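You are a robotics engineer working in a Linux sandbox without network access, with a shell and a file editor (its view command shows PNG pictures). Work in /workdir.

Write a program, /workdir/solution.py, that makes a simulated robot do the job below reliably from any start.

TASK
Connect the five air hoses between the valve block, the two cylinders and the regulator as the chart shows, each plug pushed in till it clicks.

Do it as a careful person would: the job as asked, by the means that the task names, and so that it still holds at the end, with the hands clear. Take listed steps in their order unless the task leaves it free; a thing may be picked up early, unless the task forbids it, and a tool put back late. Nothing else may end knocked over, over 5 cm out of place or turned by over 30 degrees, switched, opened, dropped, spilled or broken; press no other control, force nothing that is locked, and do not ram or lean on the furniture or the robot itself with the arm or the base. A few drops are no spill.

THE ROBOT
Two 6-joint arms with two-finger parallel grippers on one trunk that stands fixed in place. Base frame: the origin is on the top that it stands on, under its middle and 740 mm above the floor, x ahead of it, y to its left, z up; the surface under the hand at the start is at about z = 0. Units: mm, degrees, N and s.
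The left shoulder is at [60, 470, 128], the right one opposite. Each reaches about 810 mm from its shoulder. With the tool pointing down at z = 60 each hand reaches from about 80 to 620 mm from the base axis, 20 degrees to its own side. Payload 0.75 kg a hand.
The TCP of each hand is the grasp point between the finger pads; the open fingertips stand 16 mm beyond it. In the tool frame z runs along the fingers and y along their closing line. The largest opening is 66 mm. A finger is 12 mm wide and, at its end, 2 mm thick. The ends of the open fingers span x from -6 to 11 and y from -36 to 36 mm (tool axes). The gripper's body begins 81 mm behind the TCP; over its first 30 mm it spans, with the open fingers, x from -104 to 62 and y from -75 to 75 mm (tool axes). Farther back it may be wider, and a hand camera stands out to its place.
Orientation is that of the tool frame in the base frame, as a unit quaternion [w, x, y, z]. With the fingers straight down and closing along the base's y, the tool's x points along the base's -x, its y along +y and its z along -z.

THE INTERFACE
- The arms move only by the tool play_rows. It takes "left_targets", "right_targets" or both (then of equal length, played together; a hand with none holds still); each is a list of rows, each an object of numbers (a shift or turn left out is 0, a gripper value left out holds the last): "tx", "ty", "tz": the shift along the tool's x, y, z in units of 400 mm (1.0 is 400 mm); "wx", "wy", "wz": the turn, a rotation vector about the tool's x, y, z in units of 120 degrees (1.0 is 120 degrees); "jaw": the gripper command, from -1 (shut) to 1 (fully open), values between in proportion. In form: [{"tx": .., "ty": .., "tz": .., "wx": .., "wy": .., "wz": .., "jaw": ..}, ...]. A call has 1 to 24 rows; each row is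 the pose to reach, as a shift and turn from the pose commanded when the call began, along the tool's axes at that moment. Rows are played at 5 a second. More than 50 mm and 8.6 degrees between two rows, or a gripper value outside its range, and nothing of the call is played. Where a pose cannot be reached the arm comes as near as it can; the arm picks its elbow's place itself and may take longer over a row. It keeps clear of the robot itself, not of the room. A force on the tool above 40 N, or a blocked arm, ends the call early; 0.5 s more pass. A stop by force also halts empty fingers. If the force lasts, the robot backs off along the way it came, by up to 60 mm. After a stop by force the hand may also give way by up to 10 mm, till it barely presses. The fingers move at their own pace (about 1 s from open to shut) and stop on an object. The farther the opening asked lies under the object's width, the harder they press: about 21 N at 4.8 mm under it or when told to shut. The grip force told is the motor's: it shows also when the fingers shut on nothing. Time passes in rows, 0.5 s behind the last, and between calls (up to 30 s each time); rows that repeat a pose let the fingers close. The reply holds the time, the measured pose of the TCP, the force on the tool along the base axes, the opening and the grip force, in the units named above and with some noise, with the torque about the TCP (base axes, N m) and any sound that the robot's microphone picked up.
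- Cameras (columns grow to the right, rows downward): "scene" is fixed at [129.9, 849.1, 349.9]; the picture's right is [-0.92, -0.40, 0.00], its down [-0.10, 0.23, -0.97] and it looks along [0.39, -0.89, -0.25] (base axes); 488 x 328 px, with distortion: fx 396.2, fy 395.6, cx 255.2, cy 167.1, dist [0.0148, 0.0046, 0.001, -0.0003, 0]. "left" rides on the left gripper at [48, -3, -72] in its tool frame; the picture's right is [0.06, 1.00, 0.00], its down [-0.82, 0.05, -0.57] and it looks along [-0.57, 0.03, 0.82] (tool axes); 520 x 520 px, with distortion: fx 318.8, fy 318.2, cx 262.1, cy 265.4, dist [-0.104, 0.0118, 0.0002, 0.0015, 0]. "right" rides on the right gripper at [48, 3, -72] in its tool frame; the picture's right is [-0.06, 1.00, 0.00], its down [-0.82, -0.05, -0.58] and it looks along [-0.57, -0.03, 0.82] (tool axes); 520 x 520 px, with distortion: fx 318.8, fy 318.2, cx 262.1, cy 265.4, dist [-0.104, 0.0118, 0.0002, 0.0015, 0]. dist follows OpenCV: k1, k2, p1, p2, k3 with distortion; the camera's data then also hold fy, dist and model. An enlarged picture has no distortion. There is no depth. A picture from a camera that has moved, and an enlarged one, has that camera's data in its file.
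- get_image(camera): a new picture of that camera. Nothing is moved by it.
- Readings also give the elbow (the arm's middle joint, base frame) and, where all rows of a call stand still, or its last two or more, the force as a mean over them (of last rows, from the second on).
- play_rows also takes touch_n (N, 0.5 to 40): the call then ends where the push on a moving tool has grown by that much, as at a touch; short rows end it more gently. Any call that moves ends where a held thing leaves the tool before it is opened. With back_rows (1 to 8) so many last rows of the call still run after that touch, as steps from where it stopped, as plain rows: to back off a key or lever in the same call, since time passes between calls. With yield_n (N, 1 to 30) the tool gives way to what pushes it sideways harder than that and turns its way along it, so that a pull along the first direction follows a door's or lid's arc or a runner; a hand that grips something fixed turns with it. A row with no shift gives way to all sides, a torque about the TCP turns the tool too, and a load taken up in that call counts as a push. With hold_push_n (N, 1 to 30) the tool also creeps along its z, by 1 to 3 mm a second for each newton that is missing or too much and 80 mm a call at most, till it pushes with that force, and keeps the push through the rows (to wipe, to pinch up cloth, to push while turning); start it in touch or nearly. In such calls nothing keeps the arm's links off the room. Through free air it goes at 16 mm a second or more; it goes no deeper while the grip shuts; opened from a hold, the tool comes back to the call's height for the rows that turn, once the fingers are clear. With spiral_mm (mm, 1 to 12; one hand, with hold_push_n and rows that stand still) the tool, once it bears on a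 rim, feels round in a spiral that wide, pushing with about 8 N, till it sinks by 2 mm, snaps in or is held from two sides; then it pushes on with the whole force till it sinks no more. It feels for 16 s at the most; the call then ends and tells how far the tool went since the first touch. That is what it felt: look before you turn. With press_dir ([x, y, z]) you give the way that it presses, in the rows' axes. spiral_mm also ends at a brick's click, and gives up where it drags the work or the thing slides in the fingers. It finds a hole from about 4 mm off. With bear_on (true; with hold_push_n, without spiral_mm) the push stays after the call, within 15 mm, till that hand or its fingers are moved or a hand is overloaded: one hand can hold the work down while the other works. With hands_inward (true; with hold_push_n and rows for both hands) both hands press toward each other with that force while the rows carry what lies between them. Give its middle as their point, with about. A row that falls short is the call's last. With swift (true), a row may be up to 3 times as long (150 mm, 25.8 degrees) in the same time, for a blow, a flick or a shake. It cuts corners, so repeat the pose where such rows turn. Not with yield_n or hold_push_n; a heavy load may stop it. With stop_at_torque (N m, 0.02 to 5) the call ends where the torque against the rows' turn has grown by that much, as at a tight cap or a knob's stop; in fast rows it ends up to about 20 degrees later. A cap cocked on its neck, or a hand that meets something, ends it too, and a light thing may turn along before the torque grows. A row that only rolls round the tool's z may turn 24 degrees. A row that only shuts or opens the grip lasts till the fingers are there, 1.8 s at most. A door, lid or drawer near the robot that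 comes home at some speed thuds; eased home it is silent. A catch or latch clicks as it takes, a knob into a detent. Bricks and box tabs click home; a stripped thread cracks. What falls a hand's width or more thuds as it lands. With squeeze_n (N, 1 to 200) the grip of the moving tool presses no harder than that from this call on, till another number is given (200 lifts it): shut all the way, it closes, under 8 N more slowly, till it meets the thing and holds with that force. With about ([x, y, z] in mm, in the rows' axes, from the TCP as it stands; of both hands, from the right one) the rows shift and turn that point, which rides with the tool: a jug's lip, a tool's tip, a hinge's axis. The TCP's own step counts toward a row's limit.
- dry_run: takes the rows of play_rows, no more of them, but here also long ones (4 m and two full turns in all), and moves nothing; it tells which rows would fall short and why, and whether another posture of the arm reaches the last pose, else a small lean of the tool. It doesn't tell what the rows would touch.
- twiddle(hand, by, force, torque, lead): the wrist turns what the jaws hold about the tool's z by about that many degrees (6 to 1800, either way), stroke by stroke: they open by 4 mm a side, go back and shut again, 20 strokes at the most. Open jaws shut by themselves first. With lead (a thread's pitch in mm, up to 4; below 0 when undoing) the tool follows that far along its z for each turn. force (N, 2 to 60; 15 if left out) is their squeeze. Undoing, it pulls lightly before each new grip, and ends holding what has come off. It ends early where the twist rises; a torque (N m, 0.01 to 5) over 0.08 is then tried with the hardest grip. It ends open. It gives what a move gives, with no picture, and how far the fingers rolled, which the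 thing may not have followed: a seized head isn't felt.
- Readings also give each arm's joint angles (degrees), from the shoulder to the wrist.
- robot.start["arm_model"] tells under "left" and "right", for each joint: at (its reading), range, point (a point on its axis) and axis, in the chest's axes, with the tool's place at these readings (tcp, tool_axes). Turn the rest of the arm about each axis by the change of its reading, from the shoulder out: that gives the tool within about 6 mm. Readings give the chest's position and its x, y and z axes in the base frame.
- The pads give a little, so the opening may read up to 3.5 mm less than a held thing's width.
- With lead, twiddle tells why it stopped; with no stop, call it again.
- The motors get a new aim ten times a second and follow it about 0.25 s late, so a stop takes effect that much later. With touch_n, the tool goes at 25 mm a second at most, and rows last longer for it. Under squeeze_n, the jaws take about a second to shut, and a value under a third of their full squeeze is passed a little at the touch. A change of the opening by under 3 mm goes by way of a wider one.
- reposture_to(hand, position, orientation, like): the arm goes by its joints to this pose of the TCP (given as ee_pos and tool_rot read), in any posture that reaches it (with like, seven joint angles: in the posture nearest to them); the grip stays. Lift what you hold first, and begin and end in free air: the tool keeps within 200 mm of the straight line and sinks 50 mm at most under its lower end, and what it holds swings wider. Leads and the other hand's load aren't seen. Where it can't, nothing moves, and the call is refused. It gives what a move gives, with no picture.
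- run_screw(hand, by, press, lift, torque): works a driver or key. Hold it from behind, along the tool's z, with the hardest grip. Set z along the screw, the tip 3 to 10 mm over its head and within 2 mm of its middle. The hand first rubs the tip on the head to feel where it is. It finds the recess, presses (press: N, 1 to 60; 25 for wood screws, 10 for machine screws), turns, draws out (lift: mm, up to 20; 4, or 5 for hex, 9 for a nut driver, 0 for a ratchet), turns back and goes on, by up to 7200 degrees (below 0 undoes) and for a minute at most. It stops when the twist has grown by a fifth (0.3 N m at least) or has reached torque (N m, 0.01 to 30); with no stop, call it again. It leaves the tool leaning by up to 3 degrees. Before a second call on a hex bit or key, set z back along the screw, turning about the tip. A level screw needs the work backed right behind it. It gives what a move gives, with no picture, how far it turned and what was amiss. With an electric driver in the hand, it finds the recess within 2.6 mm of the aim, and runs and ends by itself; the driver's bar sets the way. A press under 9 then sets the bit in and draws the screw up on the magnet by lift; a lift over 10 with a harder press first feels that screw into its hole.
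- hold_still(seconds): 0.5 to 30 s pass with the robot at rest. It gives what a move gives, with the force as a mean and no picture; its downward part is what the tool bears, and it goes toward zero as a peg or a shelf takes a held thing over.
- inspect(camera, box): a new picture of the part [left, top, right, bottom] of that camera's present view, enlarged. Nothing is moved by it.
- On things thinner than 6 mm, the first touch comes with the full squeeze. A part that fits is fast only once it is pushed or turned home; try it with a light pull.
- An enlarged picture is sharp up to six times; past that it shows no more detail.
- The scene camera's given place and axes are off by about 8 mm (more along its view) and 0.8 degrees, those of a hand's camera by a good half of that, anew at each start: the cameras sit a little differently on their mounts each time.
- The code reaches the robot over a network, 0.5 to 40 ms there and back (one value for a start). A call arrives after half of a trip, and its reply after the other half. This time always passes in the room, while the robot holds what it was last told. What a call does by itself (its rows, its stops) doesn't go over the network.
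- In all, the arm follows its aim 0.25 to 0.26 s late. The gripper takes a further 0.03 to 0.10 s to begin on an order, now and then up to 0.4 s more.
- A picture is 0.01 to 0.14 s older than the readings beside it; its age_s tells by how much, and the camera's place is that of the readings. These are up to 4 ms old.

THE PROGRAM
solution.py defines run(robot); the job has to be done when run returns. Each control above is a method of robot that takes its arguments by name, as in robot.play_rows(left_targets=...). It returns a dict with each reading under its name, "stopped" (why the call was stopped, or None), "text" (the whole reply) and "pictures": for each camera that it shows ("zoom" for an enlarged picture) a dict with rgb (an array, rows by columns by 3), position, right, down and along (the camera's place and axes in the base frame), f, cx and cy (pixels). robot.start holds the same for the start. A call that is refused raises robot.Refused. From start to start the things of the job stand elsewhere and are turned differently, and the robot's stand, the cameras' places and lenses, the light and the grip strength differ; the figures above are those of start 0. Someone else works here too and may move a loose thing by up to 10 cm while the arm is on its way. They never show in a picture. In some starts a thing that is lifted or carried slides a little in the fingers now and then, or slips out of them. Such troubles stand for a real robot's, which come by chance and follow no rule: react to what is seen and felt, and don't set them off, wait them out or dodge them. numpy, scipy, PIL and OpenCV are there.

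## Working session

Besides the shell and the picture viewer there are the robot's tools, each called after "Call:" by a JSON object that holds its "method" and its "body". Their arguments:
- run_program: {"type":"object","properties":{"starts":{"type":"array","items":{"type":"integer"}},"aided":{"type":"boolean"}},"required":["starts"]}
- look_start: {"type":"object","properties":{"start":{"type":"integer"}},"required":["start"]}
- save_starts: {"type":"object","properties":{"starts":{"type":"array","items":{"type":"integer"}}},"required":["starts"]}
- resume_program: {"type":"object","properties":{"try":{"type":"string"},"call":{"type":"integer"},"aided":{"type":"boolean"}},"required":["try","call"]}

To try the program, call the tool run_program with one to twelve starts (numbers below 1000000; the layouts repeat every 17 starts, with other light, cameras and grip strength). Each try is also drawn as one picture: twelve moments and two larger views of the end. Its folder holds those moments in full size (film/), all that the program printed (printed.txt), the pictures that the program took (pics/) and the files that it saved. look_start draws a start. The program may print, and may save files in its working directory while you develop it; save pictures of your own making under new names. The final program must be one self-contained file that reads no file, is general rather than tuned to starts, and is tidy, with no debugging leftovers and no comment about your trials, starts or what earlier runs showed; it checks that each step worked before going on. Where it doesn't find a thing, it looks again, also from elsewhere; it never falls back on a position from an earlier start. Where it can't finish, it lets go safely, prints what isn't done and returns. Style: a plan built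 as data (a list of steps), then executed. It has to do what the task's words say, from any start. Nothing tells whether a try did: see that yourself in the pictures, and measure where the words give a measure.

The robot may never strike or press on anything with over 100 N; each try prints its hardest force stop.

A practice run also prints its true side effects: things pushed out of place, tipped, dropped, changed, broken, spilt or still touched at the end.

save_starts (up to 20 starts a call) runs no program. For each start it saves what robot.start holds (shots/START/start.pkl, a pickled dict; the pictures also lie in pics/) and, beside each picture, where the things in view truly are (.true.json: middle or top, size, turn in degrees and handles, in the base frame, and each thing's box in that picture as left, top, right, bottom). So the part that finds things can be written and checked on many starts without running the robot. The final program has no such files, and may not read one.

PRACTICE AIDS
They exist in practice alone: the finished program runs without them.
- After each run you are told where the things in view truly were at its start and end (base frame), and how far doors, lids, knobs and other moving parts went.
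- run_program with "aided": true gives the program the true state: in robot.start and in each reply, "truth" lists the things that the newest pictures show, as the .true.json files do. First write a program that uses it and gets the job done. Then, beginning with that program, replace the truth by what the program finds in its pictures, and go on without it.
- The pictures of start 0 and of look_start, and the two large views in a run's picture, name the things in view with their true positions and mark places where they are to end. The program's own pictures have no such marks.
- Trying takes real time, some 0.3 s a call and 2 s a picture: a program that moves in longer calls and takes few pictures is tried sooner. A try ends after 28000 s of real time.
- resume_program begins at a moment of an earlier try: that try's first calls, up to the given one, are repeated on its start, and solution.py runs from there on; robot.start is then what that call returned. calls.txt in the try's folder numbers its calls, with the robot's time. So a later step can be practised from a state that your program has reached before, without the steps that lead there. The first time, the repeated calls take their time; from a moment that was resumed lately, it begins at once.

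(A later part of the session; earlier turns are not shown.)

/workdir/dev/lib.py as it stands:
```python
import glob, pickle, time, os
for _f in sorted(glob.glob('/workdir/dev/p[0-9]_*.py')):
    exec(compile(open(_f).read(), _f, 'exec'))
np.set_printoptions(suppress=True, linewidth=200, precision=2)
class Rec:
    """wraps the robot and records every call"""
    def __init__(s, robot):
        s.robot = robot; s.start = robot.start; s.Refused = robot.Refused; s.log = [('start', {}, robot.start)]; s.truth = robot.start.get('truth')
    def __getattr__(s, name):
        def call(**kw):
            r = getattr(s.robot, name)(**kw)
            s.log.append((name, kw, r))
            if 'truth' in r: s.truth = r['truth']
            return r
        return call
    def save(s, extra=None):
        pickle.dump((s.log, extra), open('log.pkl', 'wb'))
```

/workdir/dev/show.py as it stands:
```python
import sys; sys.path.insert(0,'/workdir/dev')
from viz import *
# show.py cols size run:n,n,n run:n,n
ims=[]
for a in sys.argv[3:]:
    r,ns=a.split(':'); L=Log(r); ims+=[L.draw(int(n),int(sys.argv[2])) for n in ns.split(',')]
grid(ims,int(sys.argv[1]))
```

View /workdir/v/m.png

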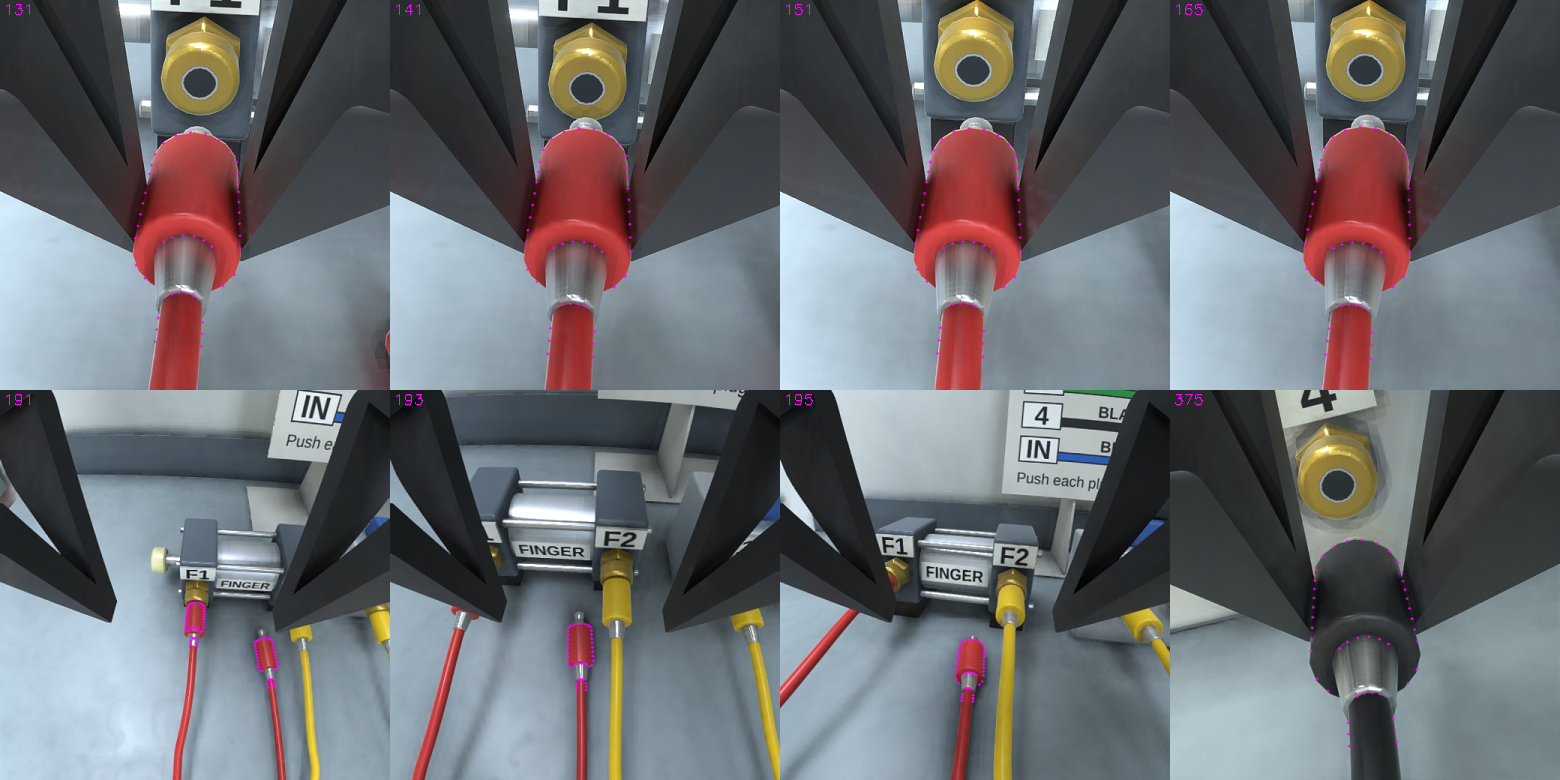

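```bash
cd /workdir/dev; wc -l p*_*.py lib.py tracer.py viz.py show.py; cat p1_geom.py p2_calib.py
```

```text
  233 p1_geom.py
  187 p2_calib.py
  129 p3_arm.py
  224 p4_plugs.py
  431 p5_job.py
   17 lib.py
   72 tracer.py
   35 viz.py
    7 show.py
 1335 total
"""Connects the five air hoses of the cylinder test bench as its chart shows."""
from collections import namedtuple

import cv2
import numpy as np
from scipy.spatial.transform import Rotation

# ---------------------------------------------------------------- the things of the job (mm)

CHART = {"yellow": ("1", "F2"), "red": ("2", "F1"), "green": ("3", "P2"),
         "black": ("4", "P1"), "blue": ("IN", "OUT")}
# The ports stand in one row on the bench: each one's place along it, leftward from port 3.
PORT_ROW = {"F1": 270.0, "F2": 180.0, "1": 100.0, "2": 50.0, "3": 0.0, "4": -50.0,
            "IN": -100.0, "P1": -215.0, "P2": -315.0, "OUT": -400.0}
PORT_HEIGHT = 45.0
HOLE_WIDTH = 8.0

SIDES = {"left": 1.0, "right": -1.0}
UP = np.array([0.0, 0.0, 1.0])


# ---------------------------------------------------------------- geometry

Pose = namedtuple("Pose", "p R")


def unit(v):
    return v / np.linalg.norm(v, axis=-1, keepdims=True)


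def turn(axis, angle):
    """Rotation matrices about the x, y or z axis (0, 1, 2) by angles in radians."""
    angle = np.asarray(angle, float)
    i, j = (axis + 1) % 3, (axis + 2) % 3
    R = np.zeros(angle.shape + (3, 3))
    R[..., axis, axis] = 1.0
    R[..., i, i] = R[..., j, j] = np.cos(angle)
    R[..., j, i] = np.sin(angle)
    R[..., i, j] = -R[..., j, i]
    return R


def from_rotvec(v):
    return cv2.Rodrigues(np.asarray(v, float))[0]


def to_rotvec(R):
    return Rotation.from_matrix(R).as_rotvec()


def tool_axes(yaw, pitch, roll=0.0):
    """Fingers down, leaning ahead by pitch, rolled about the heading, which is yaw (degrees)."""
    yaw, pitch, roll = np.radians([yaw, pitch, roll])
    return turn(2, yaw) @ turn(0, roll) @ turn(1, np.pi - pitch)


def heading(yaw):
    return np.array([np.cos(np.radians(yaw)), np.sin(np.radians(yaw)), 0.0])


def yaw_of(v):
    return float(np.degrees(np.arctan2(v[1], v[0])))


def wrap(degrees):
    return (degrees + 180.0) % 360.0 - 180.0


def blend(a, b, share):
    return Pose(a.p + (b.p - a.p) * share, a.R @ from_rotvec(to_rotvec(a.R.T @ b.R) * share))


def robust_fit(residuals, x, step, rounds, priors=0, first_scale=30.0):
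    """Gauss-Newton with outliers fading out; the first `priors` residuals always count fully."""
    x = np.array(x, float)
    for i in range(rounds):
        r = residuals(x)
        J = np.array([residuals(x + d) - r for d in np.eye(len(x)) * step]).T / step
        weight = 1.0 / (1.0 + (r / max(2.5, first_scale * 0.5 ** i)) ** 2)
        weight[:priors] = 1.0
        x -= np.linalg.solve(J.T @ (J * weight[:, None]), J.T @ (weight * r))
    return x


class Chain:
    """The ideal arm: a turning shoulder, two links in a plane and a ball wrist."""

    def __init__(self, start, side):
        model = start["arm_model"][side]
        points = np.array(model["point"])
        self.shoulder = points[1] + np.array(start["chest position"])
        self.upper = np.linalg.norm(points[3] - points[1])
        self.fore = np.linalg.norm(points[5] - points[3])
        self.hand = np.linalg.norm(np.array(model["tcp"]) - points[5])

    def forward(self, q):
        upper = turn(2, q[..., 0]) @ turn(1, q[..., 1])
        fore = upper @ turn(1, q[..., 2])
        R = fore @ turn(2, q[..., 3]) @ turn(1, q[..., 4]) @ turn(2, q[..., 5])
        reach = upper[..., 2] * self.upper + fore[..., 2] * self.fore + R[..., 2] * self.hand
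        return Pose(self.shoulder + reach, R)

    def inverse(self, pose):
        """Joint angles for a pose; out of reach, those of the arm stretched toward it."""
        wrist = pose.p - pose.R[:, 2] * self.hand - self.shoulder
        span, a, b = np.linalg.norm(wrist), self.upper, self.fore
        swing = np.arctan2(wrist[1], wrist[0])
        elbow = np.arccos(np.clip((span ** 2 - a * a - b * b) / (2 * a * b), -1, 1))
        lean = np.arccos(wrist[2] / span) - np.arctan2(b * np.sin(elbow), a + b * np.cos(elbow))
        W = (turn(2, swing) @ turn(1, lean + elbow)).T @ pose.R
        return np.array([swing, lean, elbow, np.arctan2(W[1, 2], W[0, 2]),
                         np.arccos(np.clip(W[2, 2], -1, 1)), np.arctan2(W[2, 1], -W[2, 0])])

    def jacobian(self, q):
        swung = turn(2, q[0])
        upper = swung @ turn(1, q[1])
        fore = upper @ turn(1, q[2])
        rolled = fore @ turn(2, q[3])
        hand = rolled @ turn(1, q[4])
        elbow = upper[:, 2] * self.upper
        wrist = elbow + fore[:, 2] * self.fore
        axes = np.array([UP, swung[:, 1], swung[:, 1], fore[:, 2], rolled[:, 1], hand[:, 2]])
        points = np.array([0 * UP, 0 * UP, elbow, wrist, wrist, wrist])
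        return np.vstack([np.cross(axes, wrist + hand[:, 2] * self.hand - points).T, axes.T])


def given_camera_pose(picture):
    u, _, vt = np.linalg.svd(np.array([picture[k] for k in ("right", "down", "along")], float).T)
    return Pose(np.array(picture["position"], float), u @ vt)


def read_pose(reply, side):
    w, x, y, z = reply[side + "_tool_rot"]
    return Pose(np.array(reply[side + "_ee_pos"], float), Rotation.from_quat([x, y, z, w]).as_matrix())


class Kinematics:
    """Maps the motors' angles to where the tool and its camera truly are.

    `error` holds the joints' zero errors, the shift and tilt of the arm's foot, and the shift
    and tilt of the camera on its mount (mm and degrees); SPREAD is how large they may be.
    """
    SPREAD = np.array([0.8, 0.8, 0.8, 3.0, 3.0, 3.0] + [6.0, 4.0, 3.0] + [0.4] * 3 + [5.0] * 3 + [0.5] * 3)

    def __init__(self, start, side):
        self.chain = Chain(start, side)
        tool, camera = read_pose(start, side), given_camera_pose(start["pictures"][side])
        self.mount = Pose(tool.R.T @ (camera.p - tool.p), tool.R.T @ camera.R)
        self.error = np.zeros(18)

    def tool(self, q, error=None):
        error = self.error if error is None else error
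        p, R = self.chain.forward(q + np.radians(error[:6]))
        tilt, foot = from_rotvec(np.radians(error[9:12])), self.chain.shoulder
        return Pose((p - foot) @ tilt.T + foot + error[6:9], tilt @ R)

    def joints(self, pose):
        tilt, foot = from_rotvec(np.radians(self.error[9:12])), self.chain.shoulder
        ideal = Pose((pose.p - foot - self.error[6:9]) @ tilt + foot, tilt.T @ pose.R)
        return self.chain.inverse(ideal) - np.radians(self.error[:6])

    def camera_on_tool(self, error=None):
        error = self.error if error is None else error
        return Pose(self.mount.p + error[12:15], from_rotvec(np.radians(error[15:])) @ self.mount.R)

    def camera(self, q, error=None):
        tool, mount = self.tool(q, error), self.camera_on_tool(error)
        return Pose(tool.p + tool.R @ mount.p, tool.R @ mount.R)

    def joints_of_picture(self, picture):
        camera = given_camera_pose(picture)
        R = camera.R @ self.mount.R.T
        return self.chain.inverse(Pose(camera.p - R @ self.mount.p, R))


class View:
    """A hand camera's picture, placed in the room by the arm's present calibration."""

    def __init__(self, picture, kinematics):
        self.rgb = picture["rgb"]
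        self.kinematics = kinematics
        self.q = kinematics.joints_of_picture(picture)
        self.focal = np.array([picture["f"], picture.get("fy", picture["f"])], float)
        self.centre = np.array([picture["cx"], picture["cy"]], float)
        self.dist = np.array(picture.get("dist", np.zeros(5)), float)
        self.place()

    def place(self):
        self.pose = self.kinematics.camera(self.q)
        self.tool = self.kinematics.tool(self.q)

    def distorted(self, n):
        k1, k2, p1, p2, k3 = self.dist
        x, y = n[..., 0], n[..., 1]
        r2 = np.minimum(x * x + y * y, 2.5)
        radial = 1 + r2 * (k1 + r2 * (k2 + r2 * k3))
        return np.stack([x * radial + 2 * p1 * x * y + p2 * (r2 + 2 * x * x),
                         y * radial + p1 * (r2 + 2 * y * y) + 2 * p2 * x * y], -1)

    def slopes(self, pixels):
        """The undistorted x/z and y/z of the pixels' rays, in the camera's own axes."""
        seen = (np.asarray(pixels, float) - self.centre) / self.focal
        n = seen.copy()
        for _ in range(12):
            n += seen - self.distorted(n)
        return n

    def rays(self, pixels):
        n = self.slopes(pixels)
        return np.concatenate([n, np.ones(n.shape[:-1] + (1,))], -1) @ self.pose.R.T

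    def on_level(self, pixels, z):
        rays = self.rays(pixels)
        return self.pose.p + rays * ((z - self.pose.p[2]) / np.minimum(rays[..., 2:], -1e-3))

    def depth(self, points):
        return (points - self.pose.p) @ self.pose.R[:, 2]

    def project(self, points):
        X = (points - self.pose.p) @ self.pose.R
        return self.distorted(X[..., :2] / np.maximum(X[..., 2:], 1.0)) * self.focal + self.centre

    def contains(self, pixels, margin=1.0):
        size = np.array(self.rgb.shape[1::-1])
        return np.all((pixels >= margin) & (pixels <= size - 1 - margin), axis=-1)


def sample(image, pixels):
    """The image's values at sub-pixel places; not-a-number outside it."""
    flat = pixels.reshape(-1, 2).astype(np.float32)
    padded = np.concatenate([flat, np.zeros((-len(flat) % 1024, 2), np.float32)]).reshape(-1, 1024, 2)
    values = cv2.remap(image, padded, None, cv2.INTER_LINEAR, borderValue=np.nan)
    return values.ravel()[:len(flat)].reshape(pixels.shape[:-1])


# ---------------------------------------------------------------- ports and calibration

Hole = namedtuple("Hole", "pixel width")


def find_holes(rgb):
    """The ports' holes: dark ellipses inside a ring of brass."""
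    image = rgb.astype(np.float32)
    red, green, blue = image.transpose(2, 0, 1)
    brass = ((red + green) / 2 - blue > 0.33 * (image.mean(2) + 15)) & (green > 0.55 * red) & (green < 1.1 * red)
    holes = []
    for level in (30, 40, 50, 65, 85, 110):
        count, labels, stats, centres = cv2.connectedComponentsWithStats((red < level).astype(np.uint8), connectivity=4)
        for i in range(1, count):
            x, y, w, h, area = stats[i]
            pad = int(max(3, 0.6 * max(w, h)))
            if not 8 <= area <= 20000 or area < 0.55 * w * h or max(w, h) > 3 * min(w, h):
                continue
            if min(x, y) < pad or x + w + pad > red.shape[1] or y + h + pad > red.shape[0]:
                continue
            if any(np.linalg.norm(centres[i] - hole.pixel) < hole.width for hole in holes):
                continue
            box = np.s_[y - pad:y + h + pad, x - pad:x + w + pad]
            hole = measure_hole(labels[box] == i, red[box], brass[box])
            if hole:
                holes.append(Hole(hole.pixel + [x - pad, y - pad], hole.width))
    return holes


def measure_hole(blob, red, brass):
    grid = np.dstack(np.indices(blob.shape)[::-1]).astype(float)
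    offset = grid - grid[blob].mean(0)
    spread = np.cov(grid[blob].T) + np.eye(2) / 12
    radius = np.sqrt(np.einsum("...i,ij,...j", offset, np.linalg.inv(spread), offset)) / 2
    core, ring = radius < 0.6, (radius > 1.45) & (radius < 1.9)
    if ring.sum() < 5 or not core.any() or brass[ring].mean() < 0.85 or brass[core].mean() > 0.5:
        return None
    dark, light = np.median(red[core]), np.median(red[ring])
    if (blob != (radius < 1)).sum() > 0.12 * blob.sum() + 3 or light < 1.5 * dark:
        return None
    weight = (np.clip((light - red) / (light - dark) * 2 - 0.5, 0, 1) * (radius < 1.5)).ravel()
    points = grid.reshape(-1, 2)
    spread = np.cov(points.T, aweights=weight, bias=True)
    return Hole(weight @ points / weight.sum(), 4 * np.sqrt(np.linalg.eigvalsh(spread)[1]))


def port_places(bench):
    x, y, yaw = bench
    return np.array([x, y, PORT_HEIGHT]) + np.outer(list(PORT_ROW.values()), heading(yaw + 90))


FINGER_CORNERS = np.array([[8.2, 33.3, 16.1], [8.2, -33.3, 16.1]])  # of the open fingertips, tool frame


def find_finger_corners(views):
    """Rays (slopes) to the open fingertips' near corners; the fingers stay dark in every view."""
    light = np.percentile([view.rgb.max(2) for view in views], 75, axis=0).astype(np.float32)
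    view = views[0]
    mount = view.kinematics.mount
    corners = []
    for corner in FINGER_CORNERS:
        X = (corner - mount.p) @ mount.R
        u, v = (view.distorted(X[:2] / X[2]) * view.focal + view.centre).astype(int)
        left, top = max(u - 75, 0), v - 70
        patch = cv2.resize(light[top:v + 70, left:u + 75], None, fx=4, fy=4, interpolation=cv2.INTER_CUBIC)
        dark = (patch < np.percentile(patch, [2, 70]).mean()).astype(np.uint8)
        _, labels, stats, _ = cv2.connectedComponentsWithStats(dark)
        finger = np.argwhere(labels == 1 + stats[1:, cv2.CC_STAT_AREA].argmax())[:, ::-1]
        tip = finger[(finger @ [0.7 * np.sign(corner[1]), 1.0]).argmin()]
        corners.append(view.slopes((tip + 0.5) / 4 - 0.5 + [left, top]))
    return np.array(corners)


class Calibration:
    """Fits the bench's place and both arms' errors to all sightings of holes and fingertips."""

    def __init__(self, kinematics):
        self.kinematics = kinematics
        self.bench = None
        self.sightings = {side: [] for side in kinematics}  # (joint angles, slopes, port number)
        self.fingers = {}

    def port(self, name):
        return port_places(self.bench)[list(PORT_ROW).index(name)]

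    def misses(self, side, bench, error):
        """How far (mm) each sighting's ray passes from its port."""
        q, slopes, ports = (np.array(column) for column in zip(*self.sightings[side]))
        camera = self.kinematics[side].camera(q, error)
        X = np.einsum("ni,nij->nj", port_places(bench)[ports] - camera.p, camera.R)
        return X[:, :2] - slopes * X[:, 2:]

    def fit(self, rounds=3, first_scale=5.0):
        sides = [side for side in self.kinematics if self.sightings[side]]

        def residuals(x):
            errors = x[3:].reshape(-1, 18)
            parts = [(x[:3] - self.bench) / 100, (errors / Kinematics.SPREAD).ravel()]
            for side, error in zip(sides, errors):
                parts.append(self.misses(side, x[:3], error).ravel() / 0.15)
                mount = self.kinematics[side].camera_on_tool(error)
                X = (FINGER_CORNERS - mount.p) @ mount.R
                parts.append((X[:, :2] - self.fingers[side] * X[:, 2:]).ravel() / 0.3)
            return np.concatenate(parts)

        x = np.concatenate([self.bench] + [self.kinematics[side].error for side in sides])
        x = robust_fit(residuals, x, 1e-3, rounds, len(x), first_scale)
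        self.bench = x[:3]
        for side, error in zip(sides, x[3:].reshape(-1, 18)):
            self.kinematics[side].error = error

    def match(self, side, view, holes, tolerance):
        """Adds the holes of a view that lie within `tolerance` of a port; returns their names."""
        view.place()
        places, found = port_places(self.bench), []
        for hole in holes:
            apart = places - hole_place(view, hole)
            along = apart @ unit(view.rays(hole.pixel))
            miss = np.sqrt(np.maximum(np.sum(apart ** 2, 1) - along ** 2, 0))
            miss[np.abs(along) > tolerance + 0.15 * view.depth(places)] = np.inf
            if miss.min() < tolerance:
                self.sightings[side].append((view.q, view.slopes(hole.pixel), miss.argmin()))
                found.append(list(PORT_ROW)[miss.argmin()])
        return found

    def begin(self, views):
        """Finds the bench in each hand's first views; returns the share of holes that it explains."""
        for side, own in views.items():
            self.fingers[side] = find_finger_corners(own)
        holes = {side: [find_holes(view.rgb) for view in own] for side, own in views.items()}
        benches = [self.begin_side(side, views[side], holes[side]) for side in views]
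        if any(bench is None for bench in benches):
            return 0.0
        self.bench = np.mean(benches, axis=0)
        self.fit(8, 200.0)
        shares = []
        for side in views:
            good = np.linalg.norm(self.misses(side, self.bench, None), axis=1) < 1.0
            shares.append(good.sum() / sum(map(len, holes[side])))
        return min(shares)

    def begin_side(self, side, views, holes):
        """Tries each way in which one hand's holes could be the row of ports and keeps the best."""
        self.kinematics[side].error = np.zeros(18)
        for view in views:
            view.place()
        points = np.array([hole_place(view, hole) for view, seen in zip(views, holes) for hole in seen])
        if len(points) < 12:
            return None
        row = np.array(list(PORT_ROW.values()))
        slope = np.median([(a[0] - b[0]) / (a[1] - b[1]) for a in points for b in points if a[1] > b[1] + 80] or [0])
        shifts = np.arange(points[:, 1].min() - row.max(), points[:, 1].max() - row.min(), 2.0)
        apart = np.abs(points[:, 1, None, None] - shifts[:, None] - row).min(2)
        votes = np.exp(-(apart / 12) ** 2).sum(0)
        trials = []
        for _ in range(3):
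            y = shifts[votes.argmax()]
            votes[np.abs(shifts - y) < 25] = -1
            trial = Calibration({side: self.kinematics[side]})
            trial.fingers = self.fingers
            trial.kinematics[side].error = np.zeros(18)
            trial.bench = np.array([np.median(points[:, 0] - slope * (points[:, 1] - y)), y, -np.degrees(slope)])
            trials.append((trial.settle(side, views, holes), trial.bench, trial.sightings[side],
                           trial.kinematics[side].error))
        _, bench, sightings, self.kinematics[side].error = max(trials, key=lambda trial: trial[0])
        self.sightings[side] = sightings
        return bench

    def settle(self, side, views, holes):
        """Matches and fits in turn; returns how many holes then agree."""
        for tolerance in (40.0, 12.0, 3.0):
            self.sightings[side] = []
            for view, seen in zip(views, holes):
                self.match(side, view, seen, tolerance)
            if len(self.sightings[side]) < 6:
                return 0
            self.fit(7, 8 * tolerance)
        return int(np.sum(np.linalg.norm(self.misses(side, self.bench, None), axis=1) < 0.6))


def hole_place(view, hole):
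    """Where a hole is, judged by its size in the picture."""
    half = unit(np.array([1.0, 0.0])) * hole.width / 2
    width = np.linalg.norm(view.slopes(hole.pixel + half) - view.slopes(hole.pixel - half))
    return view.pose.p + view.rays(hole.pixel) * HOLE_WIDTH / width
```

```bash
cd /workdir/dev; cat p3_arm.py p4_plugs.py
```

```text
# ---------------------------------------------------------------- moving an arm

FULL_OPENING = 66.0
TRAVEL_HEIGHT = 95.0


class Setback(Exception):
    """A step did not work out; it may be tried again."""


def backed(pose, distance):
    """The pose drawn back along the fingers."""
    return Pose(pose.p - pose.R[:, 2] * distance, pose.R)


def shifted(pose, shift):
    return Pose(pose.p + shift, pose.R)


def raised(pose, height=TRAVEL_HEIGHT):
    return backed(pose, max(height - pose.p[2], 0.0) / -pose.R[2, 2])


class Arm:
    """One arm, moved in true (calibrated) coordinates."""
    SAG = np.radians([0.0, 0.25, 0.15, 0.0, 0.0, 0.0])  # where the joints rest, from their aim
    FRICTION = np.radians([0.18, 0.8, 0.45, 0.2, 0.2, 0.15])  # how far they trail it
    STIFFNESS = np.array([300.0, 300.0, 300.0, 60.0, 100.0, 40.0])  # N m per radian

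    def __init__(self, robot, side):
        self.robot, self.side, self.sign = robot, side, SIDES[side]
        self.kinematics = Kinematics(robot.start, side)
        self.chain = self.kinematics.chain
        self.jaw, self.heard, self.held, self.eye, self.parked = 1.0, [], None, None, False
        self.take(robot.start)
        self.aim, self.goal = self.q.copy(), self.q.copy()

    def take(self, reply):
        self.q = self.chain.inverse(read_pose(reply, self.side))
        self.width = float(reply[self.side + "_grip_width"])
        if reply.get("heard"):
            self.heard.append(str(reply["heard"]))

    @property
    def pose(self):
        return self.kinematics.tool(self.q)

    @property
    def target(self):
        return self.kinematics.tool(self.goal)

    def strain(self, pose):
        """How awkward a pose is for the arm; infinite where it is out of reach."""
        _, lean, elbow, fore, wrist, hand = np.degrees(self.kinematics.joints(pose))
        if lean > 78 or not 28 < elbow < 150 or not 12 < wrist < 122 or max(abs(fore), abs(hand)) > 160:
            return np.inf
        return (max(55 - elbow, 0) / 12) ** 2 + (max(30 - wrist, 0) / 10) ** 2 + (max(abs(hand) - 110, 0) / 30) ** 2

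    def send(self, aims):
        """Plays joint aims as rows."""
        self.parked = False
        for first in range(0, len(aims), 24):
            here, rows = self.chain.forward(self.aim), []
            for aim in aims[first:first + 24]:
                p, R = self.chain.forward(aim)
                values = np.r_[here.R.T @ (p - here.p) / 400, np.degrees(to_rotvec(here.R.T @ R)) / 120, self.jaw]
                rows.append(dict(zip(("tx", "ty", "tz", "wx", "wy", "wz", "jaw"), map(float, values))))
            reply = self.robot.play_rows(**{self.side + "_targets": rows})
            self.take(reply)
            self.aim = aim.copy()
            if reply["stopped"]:
                self.aim, self.goal = self.q.copy(), self.q.copy()
                raise Setback(reply["stopped"])

    def move(self, *poses, step=30.0, rest=0):
        """Goes through the poses in straight lines, leading each joint by its friction."""
        last, here, aims = self.goal, self.target, []
        lead = np.clip(self.aim - self.goal + self.SAG, -self.FRICTION, self.FRICTION)
        for pose in poses:
            angle = np.degrees(np.linalg.norm(to_rotvec(here.R.T @ pose.R)))
            count = int(np.ceil(max(np.linalg.norm(pose.p - here.p) / step, angle / 6.0, 0.1)))
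            for i in range(count):
                q = self.kinematics.joints(blend(here, pose, (i + 1) / count))
                q[1:3] += max(np.radians(20) - q[2], 0) * np.array([-0.5, 1])
                lead = np.clip(lead + 6 * (q - last), -self.FRICTION, self.FRICTION)
                aims.append(q + lead - self.SAG)
                last = q
            here = pose
        self.goal = last
        self.send(aims + aims[-1:] * rest)

    def travel(self, pose):
        """Goes to a pose by a way that keeps above the hoses, and comes to rest there."""
        near = np.linalg.norm(pose.p - self.target.p) < 25
        self.move(*([pose] if near else [raised(self.target), raised(pose), pose]), rest=1)

    def settle(self, tolerance=0.6):
        """Nudges the joints that friction has left short of their goal."""
        for _ in range(3):
            short = self.goal - self.q
            effect = np.abs(short) * np.maximum(np.linalg.norm(self.chain.jacobian(self.q)[:3], axis=0), 30)
            if np.linalg.norm(self.pose.p - self.target.p) < tolerance:
                return
            led = (self.aim + self.SAG - self.q) * np.sign(short) > 0.5 * self.FRICTION
            aim = np.where(led, self.aim + short, self.goal + np.sign(short) * 0.9 * self.FRICTION - self.SAG)
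            self.send([np.where(effect > 0.4 * tolerance, aim, self.aim)] * 2)

    def lean(self, base, point, force):
        """Holds the aim `base`, moved so that the soft joints put a force on a point at the tool."""
        wrench = np.r_[force, np.cross(point - self.pose.p, force)] / 1000
        self.send([base + self.chain.jacobian(self.q).T @ wrench / self.STIFFNESS] * 3)

    def grip(self, opening, rows=1):
        self.jaw = float(np.clip(2 * opening / FULL_OPENING - 1, -1, 1))
        self.send([self.aim] * rows)

    def park(self):
        if not self.parked:
            self.travel(Pose(np.array([280.0, self.sign * 400.0, 220.0]), tool_axes(0, 0)))
            self.parked = True

    def look(self, box=None):
        if box is None:
            picture = self.robot.get_image(camera=self.side)["pictures"][self.side]
        else:
            picture = self.robot.inspect(camera=self.side, box=[int(v) for v in box])["pictures"]["zoom"]
        return View(picture, self.kinematics)


# ---------------------------------------------------------------- seeing plugs

SLEEVE_RADIUS, SLEEVE_HALF, SLEEVE_ROUNDING = 8.4, 13.4, 1.2
FERRULE_RADIUS, FERRULE_END, HOSE_RADIUS = 4.8, -23.5, 3.0
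LYING_HEIGHT = 8.5
# Each colour's shares of red, green and blue, taking the table as grey.
HUES = {"yellow": (0.50, 0.40, 0.10), "red": (0.61, 0.20, 0.19), "green": (0.23, 0.49, 0.28),
        "blue": (0.18, 0.29, 0.53)}

Plug = namedtuple("Plug", "colour p axis")  # the sleeve's middle and the way that the stem points
Outline = namedtuple("Outline", "pixels normals shown scale")


class Eye:
    """What stays the same in a hand camera's pictures: the table's colour and the open fingers."""

    def __init__(self, views):
        light = np.percentile([view.rgb.max(2) for view in views], 75, axis=0)
        near = np.concatenate([view.rgb[:190:4, ::4].reshape(-1, 3) for view in views])
        self.table = np.median(near, axis=0).astype(np.float32)
        dark = cv2.morphologyEx((light < 0.55 * self.table.max()).astype(np.uint8), cv2.MORPH_OPEN, np.ones((5, 5)))
        _, labels, stats, _ = cv2.connectedComponentsWithStats(dark)
        fingers = np.zeros_like(dark)
        for label in 1 + np.flatnonzero(stats[1:, cv2.CC_STAT_AREA] > 4000):
            cv2.fillConvexPoly(fingers, cv2.convexHull(np.argwhere(labels == label)[:, ::-1].astype(np.int32)), 1)
        self.fingers = cv2.dilate(fingers, np.ones((7, 7))) > 0

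    def likeness(self, view, colour, open_fingers=True):
        """How much (0 to 1) each pixel has of a hose's colour; not-a-number on the open fingers."""
        image = cv2.GaussianBlur(view.rgb.astype(np.float32), (0, 0), view.focal[0] / 500) / self.table + 0.03
        level = image.mean(2)
        tint = image / (3 * level[..., None]) - 1 / 3
        if colour == "black":
            neutral = np.clip((0.13 - np.linalg.norm(tint, axis=2)) / 0.04, 0, 1)
            likeness = neutral * np.clip(-np.log(level) / 1.2, -0.2, 1.3)
        else:
            hue = np.array(HUES[colour], np.float32) - 1 / 3
            along = tint @ hue / (hue @ hue)
            across = np.linalg.norm(tint - along[..., None] * hue, axis=2) / np.linalg.norm(hue)
            likeness = np.clip((along - 0.1) / 0.75, 0, 1) * np.clip((0.25 + 0.3 * along - across) / 0.15, 0, 1)
        return np.where(self.fingers & open_fingers, np.nan, likeness).astype(np.float32)


def direction(yaw, pitch):
    yaw, pitch = np.radians(yaw), np.radians(pitch)
    return np.stack([np.cos(yaw) * np.cos(pitch), np.sin(yaw) * np.cos(pitch), np.sin(pitch) + 0 * yaw], -1)


def angles_of(axis):
    return yaw_of(axis), float(np.degrees(np.arcsin(axis[2])))


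def outline(view, p, axis):
    """Where a plug's colour ends in a view: points, their outward normals, which show, px per mm."""
    p, axis = p[..., None, :], axis[..., None, :]
    apart = view.pose.p - p
    along = np.sum(apart * axis, -1, keepdims=True)
    across = apart - along * axis
    distance = np.linalg.norm(across, axis=-1, keepdims=True)
    near, side = across / distance, np.cross(axis, across / distance)
    radius, half = SLEEVE_RADIUS - SLEEVE_ROUNDING, SLEEVE_HALF - SLEEVE_ROUNDING
    flank, arc = np.arccos(np.minimum(SLEEVE_RADIUS / distance, 1)), np.radians(np.linspace(-70, 70, 8))[:, None]
    parts = []  # place along the axis, radius, angle round it, rim or not, colour inside (1) or outside, shown
    for way in (1, -1):
        faces = way * along > half
        parts += [(np.linspace(-0.9, 0.9, 8)[:, None] * half, radius, way * flank, False, 1, True),
                  (way * half, radius, arc + np.pi * faces, True, 1, ~faces | (np.abs(arc) > 0.7)),
                  (FERRULE_END - np.array([[2.0], [4.0], [6.0]]), HOSE_RADIUS, way * np.pi / 2, False, 1, True)]
    parts += [(-SLEEVE_HALF, FERRULE_RADIUS, arc[1:-1], True, -1, -along > SLEEVE_HALF + 0.25 * distance),
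              (FERRULE_END, HOSE_RADIUS, arc[2:-2], True, 1, along < distance)]
    columns = []
    for place, size, angle, is_rim, way, shown in parts:
        middle, radial = p + place * axis, near * np.cos(angle) + side * np.sin(angle)
        point = middle + size * radial
        pixel = view.project(point)
        tangent = view.project(point + 0.1 * (np.cross(axis, radial) if is_rim else axis)) - pixel
        normal = unit(tangent[..., ::-1] * [1, -1] + 1e-9)
        within = p if size == radius else middle - way * axis * 4 * is_rim
        normal *= -way * np.sign(np.sum(normal * (view.project(within) - pixel), -1, keepdims=True))
        if size == radius:
            pixel = pixel + normal * SLEEVE_ROUNDING * view.focal[0] / view.depth(point)[..., None]
        columns.append((pixel, normal, np.broadcast_to(shown, pixel.shape[:-1] + (1,))))
    pixels, normals, shown = (np.concatenate(column, -2) for column in zip(*columns))
    return Outline(pixels, normals, shown[..., 0], view.focal[0] / view.depth(p)[..., None])


def agreement(likeness, edge, shifts=0.0):
    """How well (up to 1) the colour ends along an outline, shifted by so many pixels."""
    reach = edge.normals * np.maximum(1.1 * edge.scale, 1.6)
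    inside, outside = (sample(likeness, edge.pixels + shifts + way * reach) for way in (-1, 1))
    votes = np.tanh((inside - outside) / 0.3) * np.clip(inside / 0.5, 0, 1)
    return np.sum(np.nan_to_num(votes) * edge.shown, -1) / edge.shown.sum(-1)


def find_edges(likeness, edge, reach):
    """The outline with each point moved to where the colour truly ends, within `reach` mm."""
    scale = edge.scale.item()
    step = max(0.2 * scale, 0.5)
    count = round(reach * scale / step) + 3
    offsets = step * np.arange(-count, count + 1)
    line = edge.pixels[:, None] + offsets[:, None] * edge.normals[:, None]
    beside = 0.5 * scale * edge.normals[:, None, ::-1] * [1, -1]
    profile = np.mean([sample(likeness, line + way * beside) for way in (-1, 0, 1)], axis=0)
    drop = np.nan_to_num(profile[:, :-6] - profile[:, 6:])
    best = (drop / (1 + (offsets[3:-3] / (reach * scale)) ** 2)).argmax(1)
    window = np.nan_to_num(np.take_along_axis(profile, best[:, None] + np.arange(7), 1))
    fall = np.maximum(-np.diff(window), 0) ** 2 + 1e-9
    place = offsets[best] + step * (fall @ np.arange(0.5, 6)) / fall.sum(1)
    found = edge.shown & (fall.sum(1) > 0.003) & (drop.max(1) > 0.1) & (window[:, 0] > 0.3)
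    return edge._replace(pixels=edge.pixels + place[:, None] * edge.normals, shown=found)


def fit_plug(sights, guess, priors):
    """Fits a plug to its edges in (view, likeness) pairs; gives it and each view's share of outline."""
    x = np.r_[guess.p, angles_of(guess.axis), 0.0]  # the last is the blur's swelling of the outline, px

    def outlines(x):
        return [outline(view, x[:3], direction(*x[3:5])) for view, _ in sights]

    def misses(x):
        return [(np.sum((edge.pixels - seen.pixels) * seen.normals, 1) + x[5])[seen.shown]
                / max(0.15 * edge.scale.item(), 0.35) for edge, seen in zip(outlines(x), edges)]

    def residuals(x):
        return np.concatenate([priors(x[:3], direction(*x[3:5])), [x[5] / 0.3], *misses(x)])

    for reach in (2.5, 1.3, 1.0):
        edges = [find_edges(likeness, edge, reach) for (_, likeness), edge in zip(sights, outlines(x))]
        x = robust_fit(residuals, x, 1e-3, 2, len(priors(guess.p, guess.axis)) + 1, 3 * reach)
    shares = [np.sum(np.abs(miss) < 3) / edge.shown.sum() for miss, edge in zip(misses(x), outlines(x))]
    return Plug(guess.colour, x[:3], direction(*x[3:5])), shares


def lying_near(guess, leeway=1.0):
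    """What is known beforehand of a plug that lies on the table."""
    def priors(p, axis):
        return np.r_[(p[:2] - guess.p[:2]) / 10, (p[2] - LYING_HEIGHT) / (0.3 * leeway), axis[2] / (0.005 * leeway),
                     (axis[:2] - guess.axis[:2]) / 0.5]
    return priors


def sleeve_places(view, likeness):
    """Places on the table where the colour is as thick as a sleeve, the thickest first."""
    blobs = []
    for level in (0.75, 0.55, 0.35):
        thickness = cv2.distanceTransform((likeness > level).astype(np.uint8), cv2.DIST_L2, 5)
        peaks = np.argwhere((thickness >= 2.5) & (thickness == cv2.dilate(thickness, np.ones((7, 7)))))
        places = view.on_level(peaks[:, ::-1], LYING_HEIGHT)
        radii = thickness[tuple(peaks.T)] * view.depth(places) / view.focal[0]
        likely = (radii > 4.2) & (radii < 18) & (view.depth(places) < 420)
        blobs.append(places[likely][np.argsort(-radii[likely])])
    return np.concatenate(blobs)


def filling(view, likeness, p, axis, shifts=0.0):
    """How well (up to 1) a plug's sleeve is filled with the colour, and its steel ferrule is not."""
    side = unit(np.cross(axis, view.pose.p - p))
    near = np.cross(side, axis)

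    def values(places, widths, radius):
        points = np.stack([p + along * axis + across * side + radius * near for along in places for across in widths], -2)
        return sample(likeness, view.project(points) + shifts)

    sleeve = np.nan_to_num(values((-9, -3, 3, 9), (-5, 0, 5), 6.0))
    ferrule = np.nan_to_num(values((-17, -19, -21), (-1.5, 1.5), 3.5), nan=0.5)
    bare = np.clip((sleeve.mean(-1) - ferrule.mean(-1)) / 0.4, 0.2, 1)
    return np.clip(sleeve / 0.4, 0, 1).mean(-1) ** 2 * bare


def facing_forward(view, likeness, plug):
    """The plug, turned so that it points away from its hose; in doubt, toward the bench."""
    side = unit(np.cross(UP, plug.axis))
    lengths, bends = np.linspace(26, 50, 9)[:, None], np.linspace(-0.25, 0.25, 9)[:, None, None]
    hose = []
    for way in (-1, 1):
        points = plug.p + way * lengths * plug.axis + bends * (lengths - 18) * side - UP
        middle, *flanks = (sample(likeness, view.project(points + shift * side)) for shift in (0, 7, -7))
        hose.append(np.nan_to_num(np.clip(middle - np.maximum(*flanks), 0, 0.5), nan=0.1).mean(1).max())
    return plug._replace(axis=plug.axis * (1 if hose[0] - hose[1] + 0.15 * plug.axis[0] > 0 else -1))


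def find_plugs(view, likeness, colour, may_lie):
    """The plugs of a colour that lie on the table in a view, each with the share seen of its outline."""
    shifts = np.array([(x, y, 0) for x in np.arange(-10.5, 11, 1.5) for y in np.arange(-10.5, 11, 1.5)])
    axes = direction(np.arange(-180, 180, 7.5), 0.0)
    places, tried, found = sleeve_places(view, likeness), [], []
    for place in places[may_lie(places)]:
        if len(tried) == 20 or any(np.linalg.norm(place - other) < 8 for other in tried):
            continue
        tried.append(place)
        moved = (view.project(place + shifts) - view.project(place))[:, None, None]
        middles = np.broadcast_to(place, axes.shape)
        scores = agreement(likeness, outline(view, middles, axes), moved) * filling(view, likeness, middles, axes, moved)
        i, j = np.unravel_index(scores.argmax(), scores.shape)
        if scores[i, j] > 0.25:
            guess = facing_forward(view, likeness, Plug(colour, place + shifts[i], axes[j]))
            plug, (share,) = fit_plug([(view, likeness)], guess, lying_near(guess))
            found.append((plug, share * filling(view, likeness, plug.p, plug.axis)))
    found.sort(key=lambda entry: -entry[1])
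    return [(plug, share) for i, (plug, share) in enumerate(found)
            if share > 0.35 and all(np.linalg.norm(plug.p - other.p) > 15 for other, _ in found[:i])]


def find_held_plug(view, likeness, guess):
    """Measures the plug between the fingers; gives it and the share seen of its outline."""
    tool = view.tool
    x, y, z = tool.R.T
    flat = unit(guess.axis - y * (guess.axis @ y))
    middle = guess.p - y * ((guess.p - tool.p) @ y)
    steps = np.arange(-12, 12.1, 1.0)
    places = middle + (steps[:, None, None] * x + steps[:, None] * z).reshape(-1, 1, 3)
    tilts = np.radians(np.arange(-32, 33, 4.0))[:, None]
    axes = flat * np.cos(tilts) + np.cross(y, flat) * np.sin(tilts)
    scores = agreement(likeness, outline(view, *np.broadcast_arrays(places, axes)))
    scores -= 0.004 * np.linalg.norm(places - middle, axis=2) + 0.1 * np.abs(tilts.T)
    i, j = np.unravel_index(scores.argmax(), scores.shape)

    def priors(p, axis):
        return np.r_[(p - tool.p) @ y / 0.5, axis @ y / 0.01, (p - places[i, 0]) / 3, (axis - axes[j]) / 0.1]

    plug, (share,) = fit_plug([(view, likeness)], Plug(guess.colour, places[i, 0], axes[j]), priors)
    return plug, share
```

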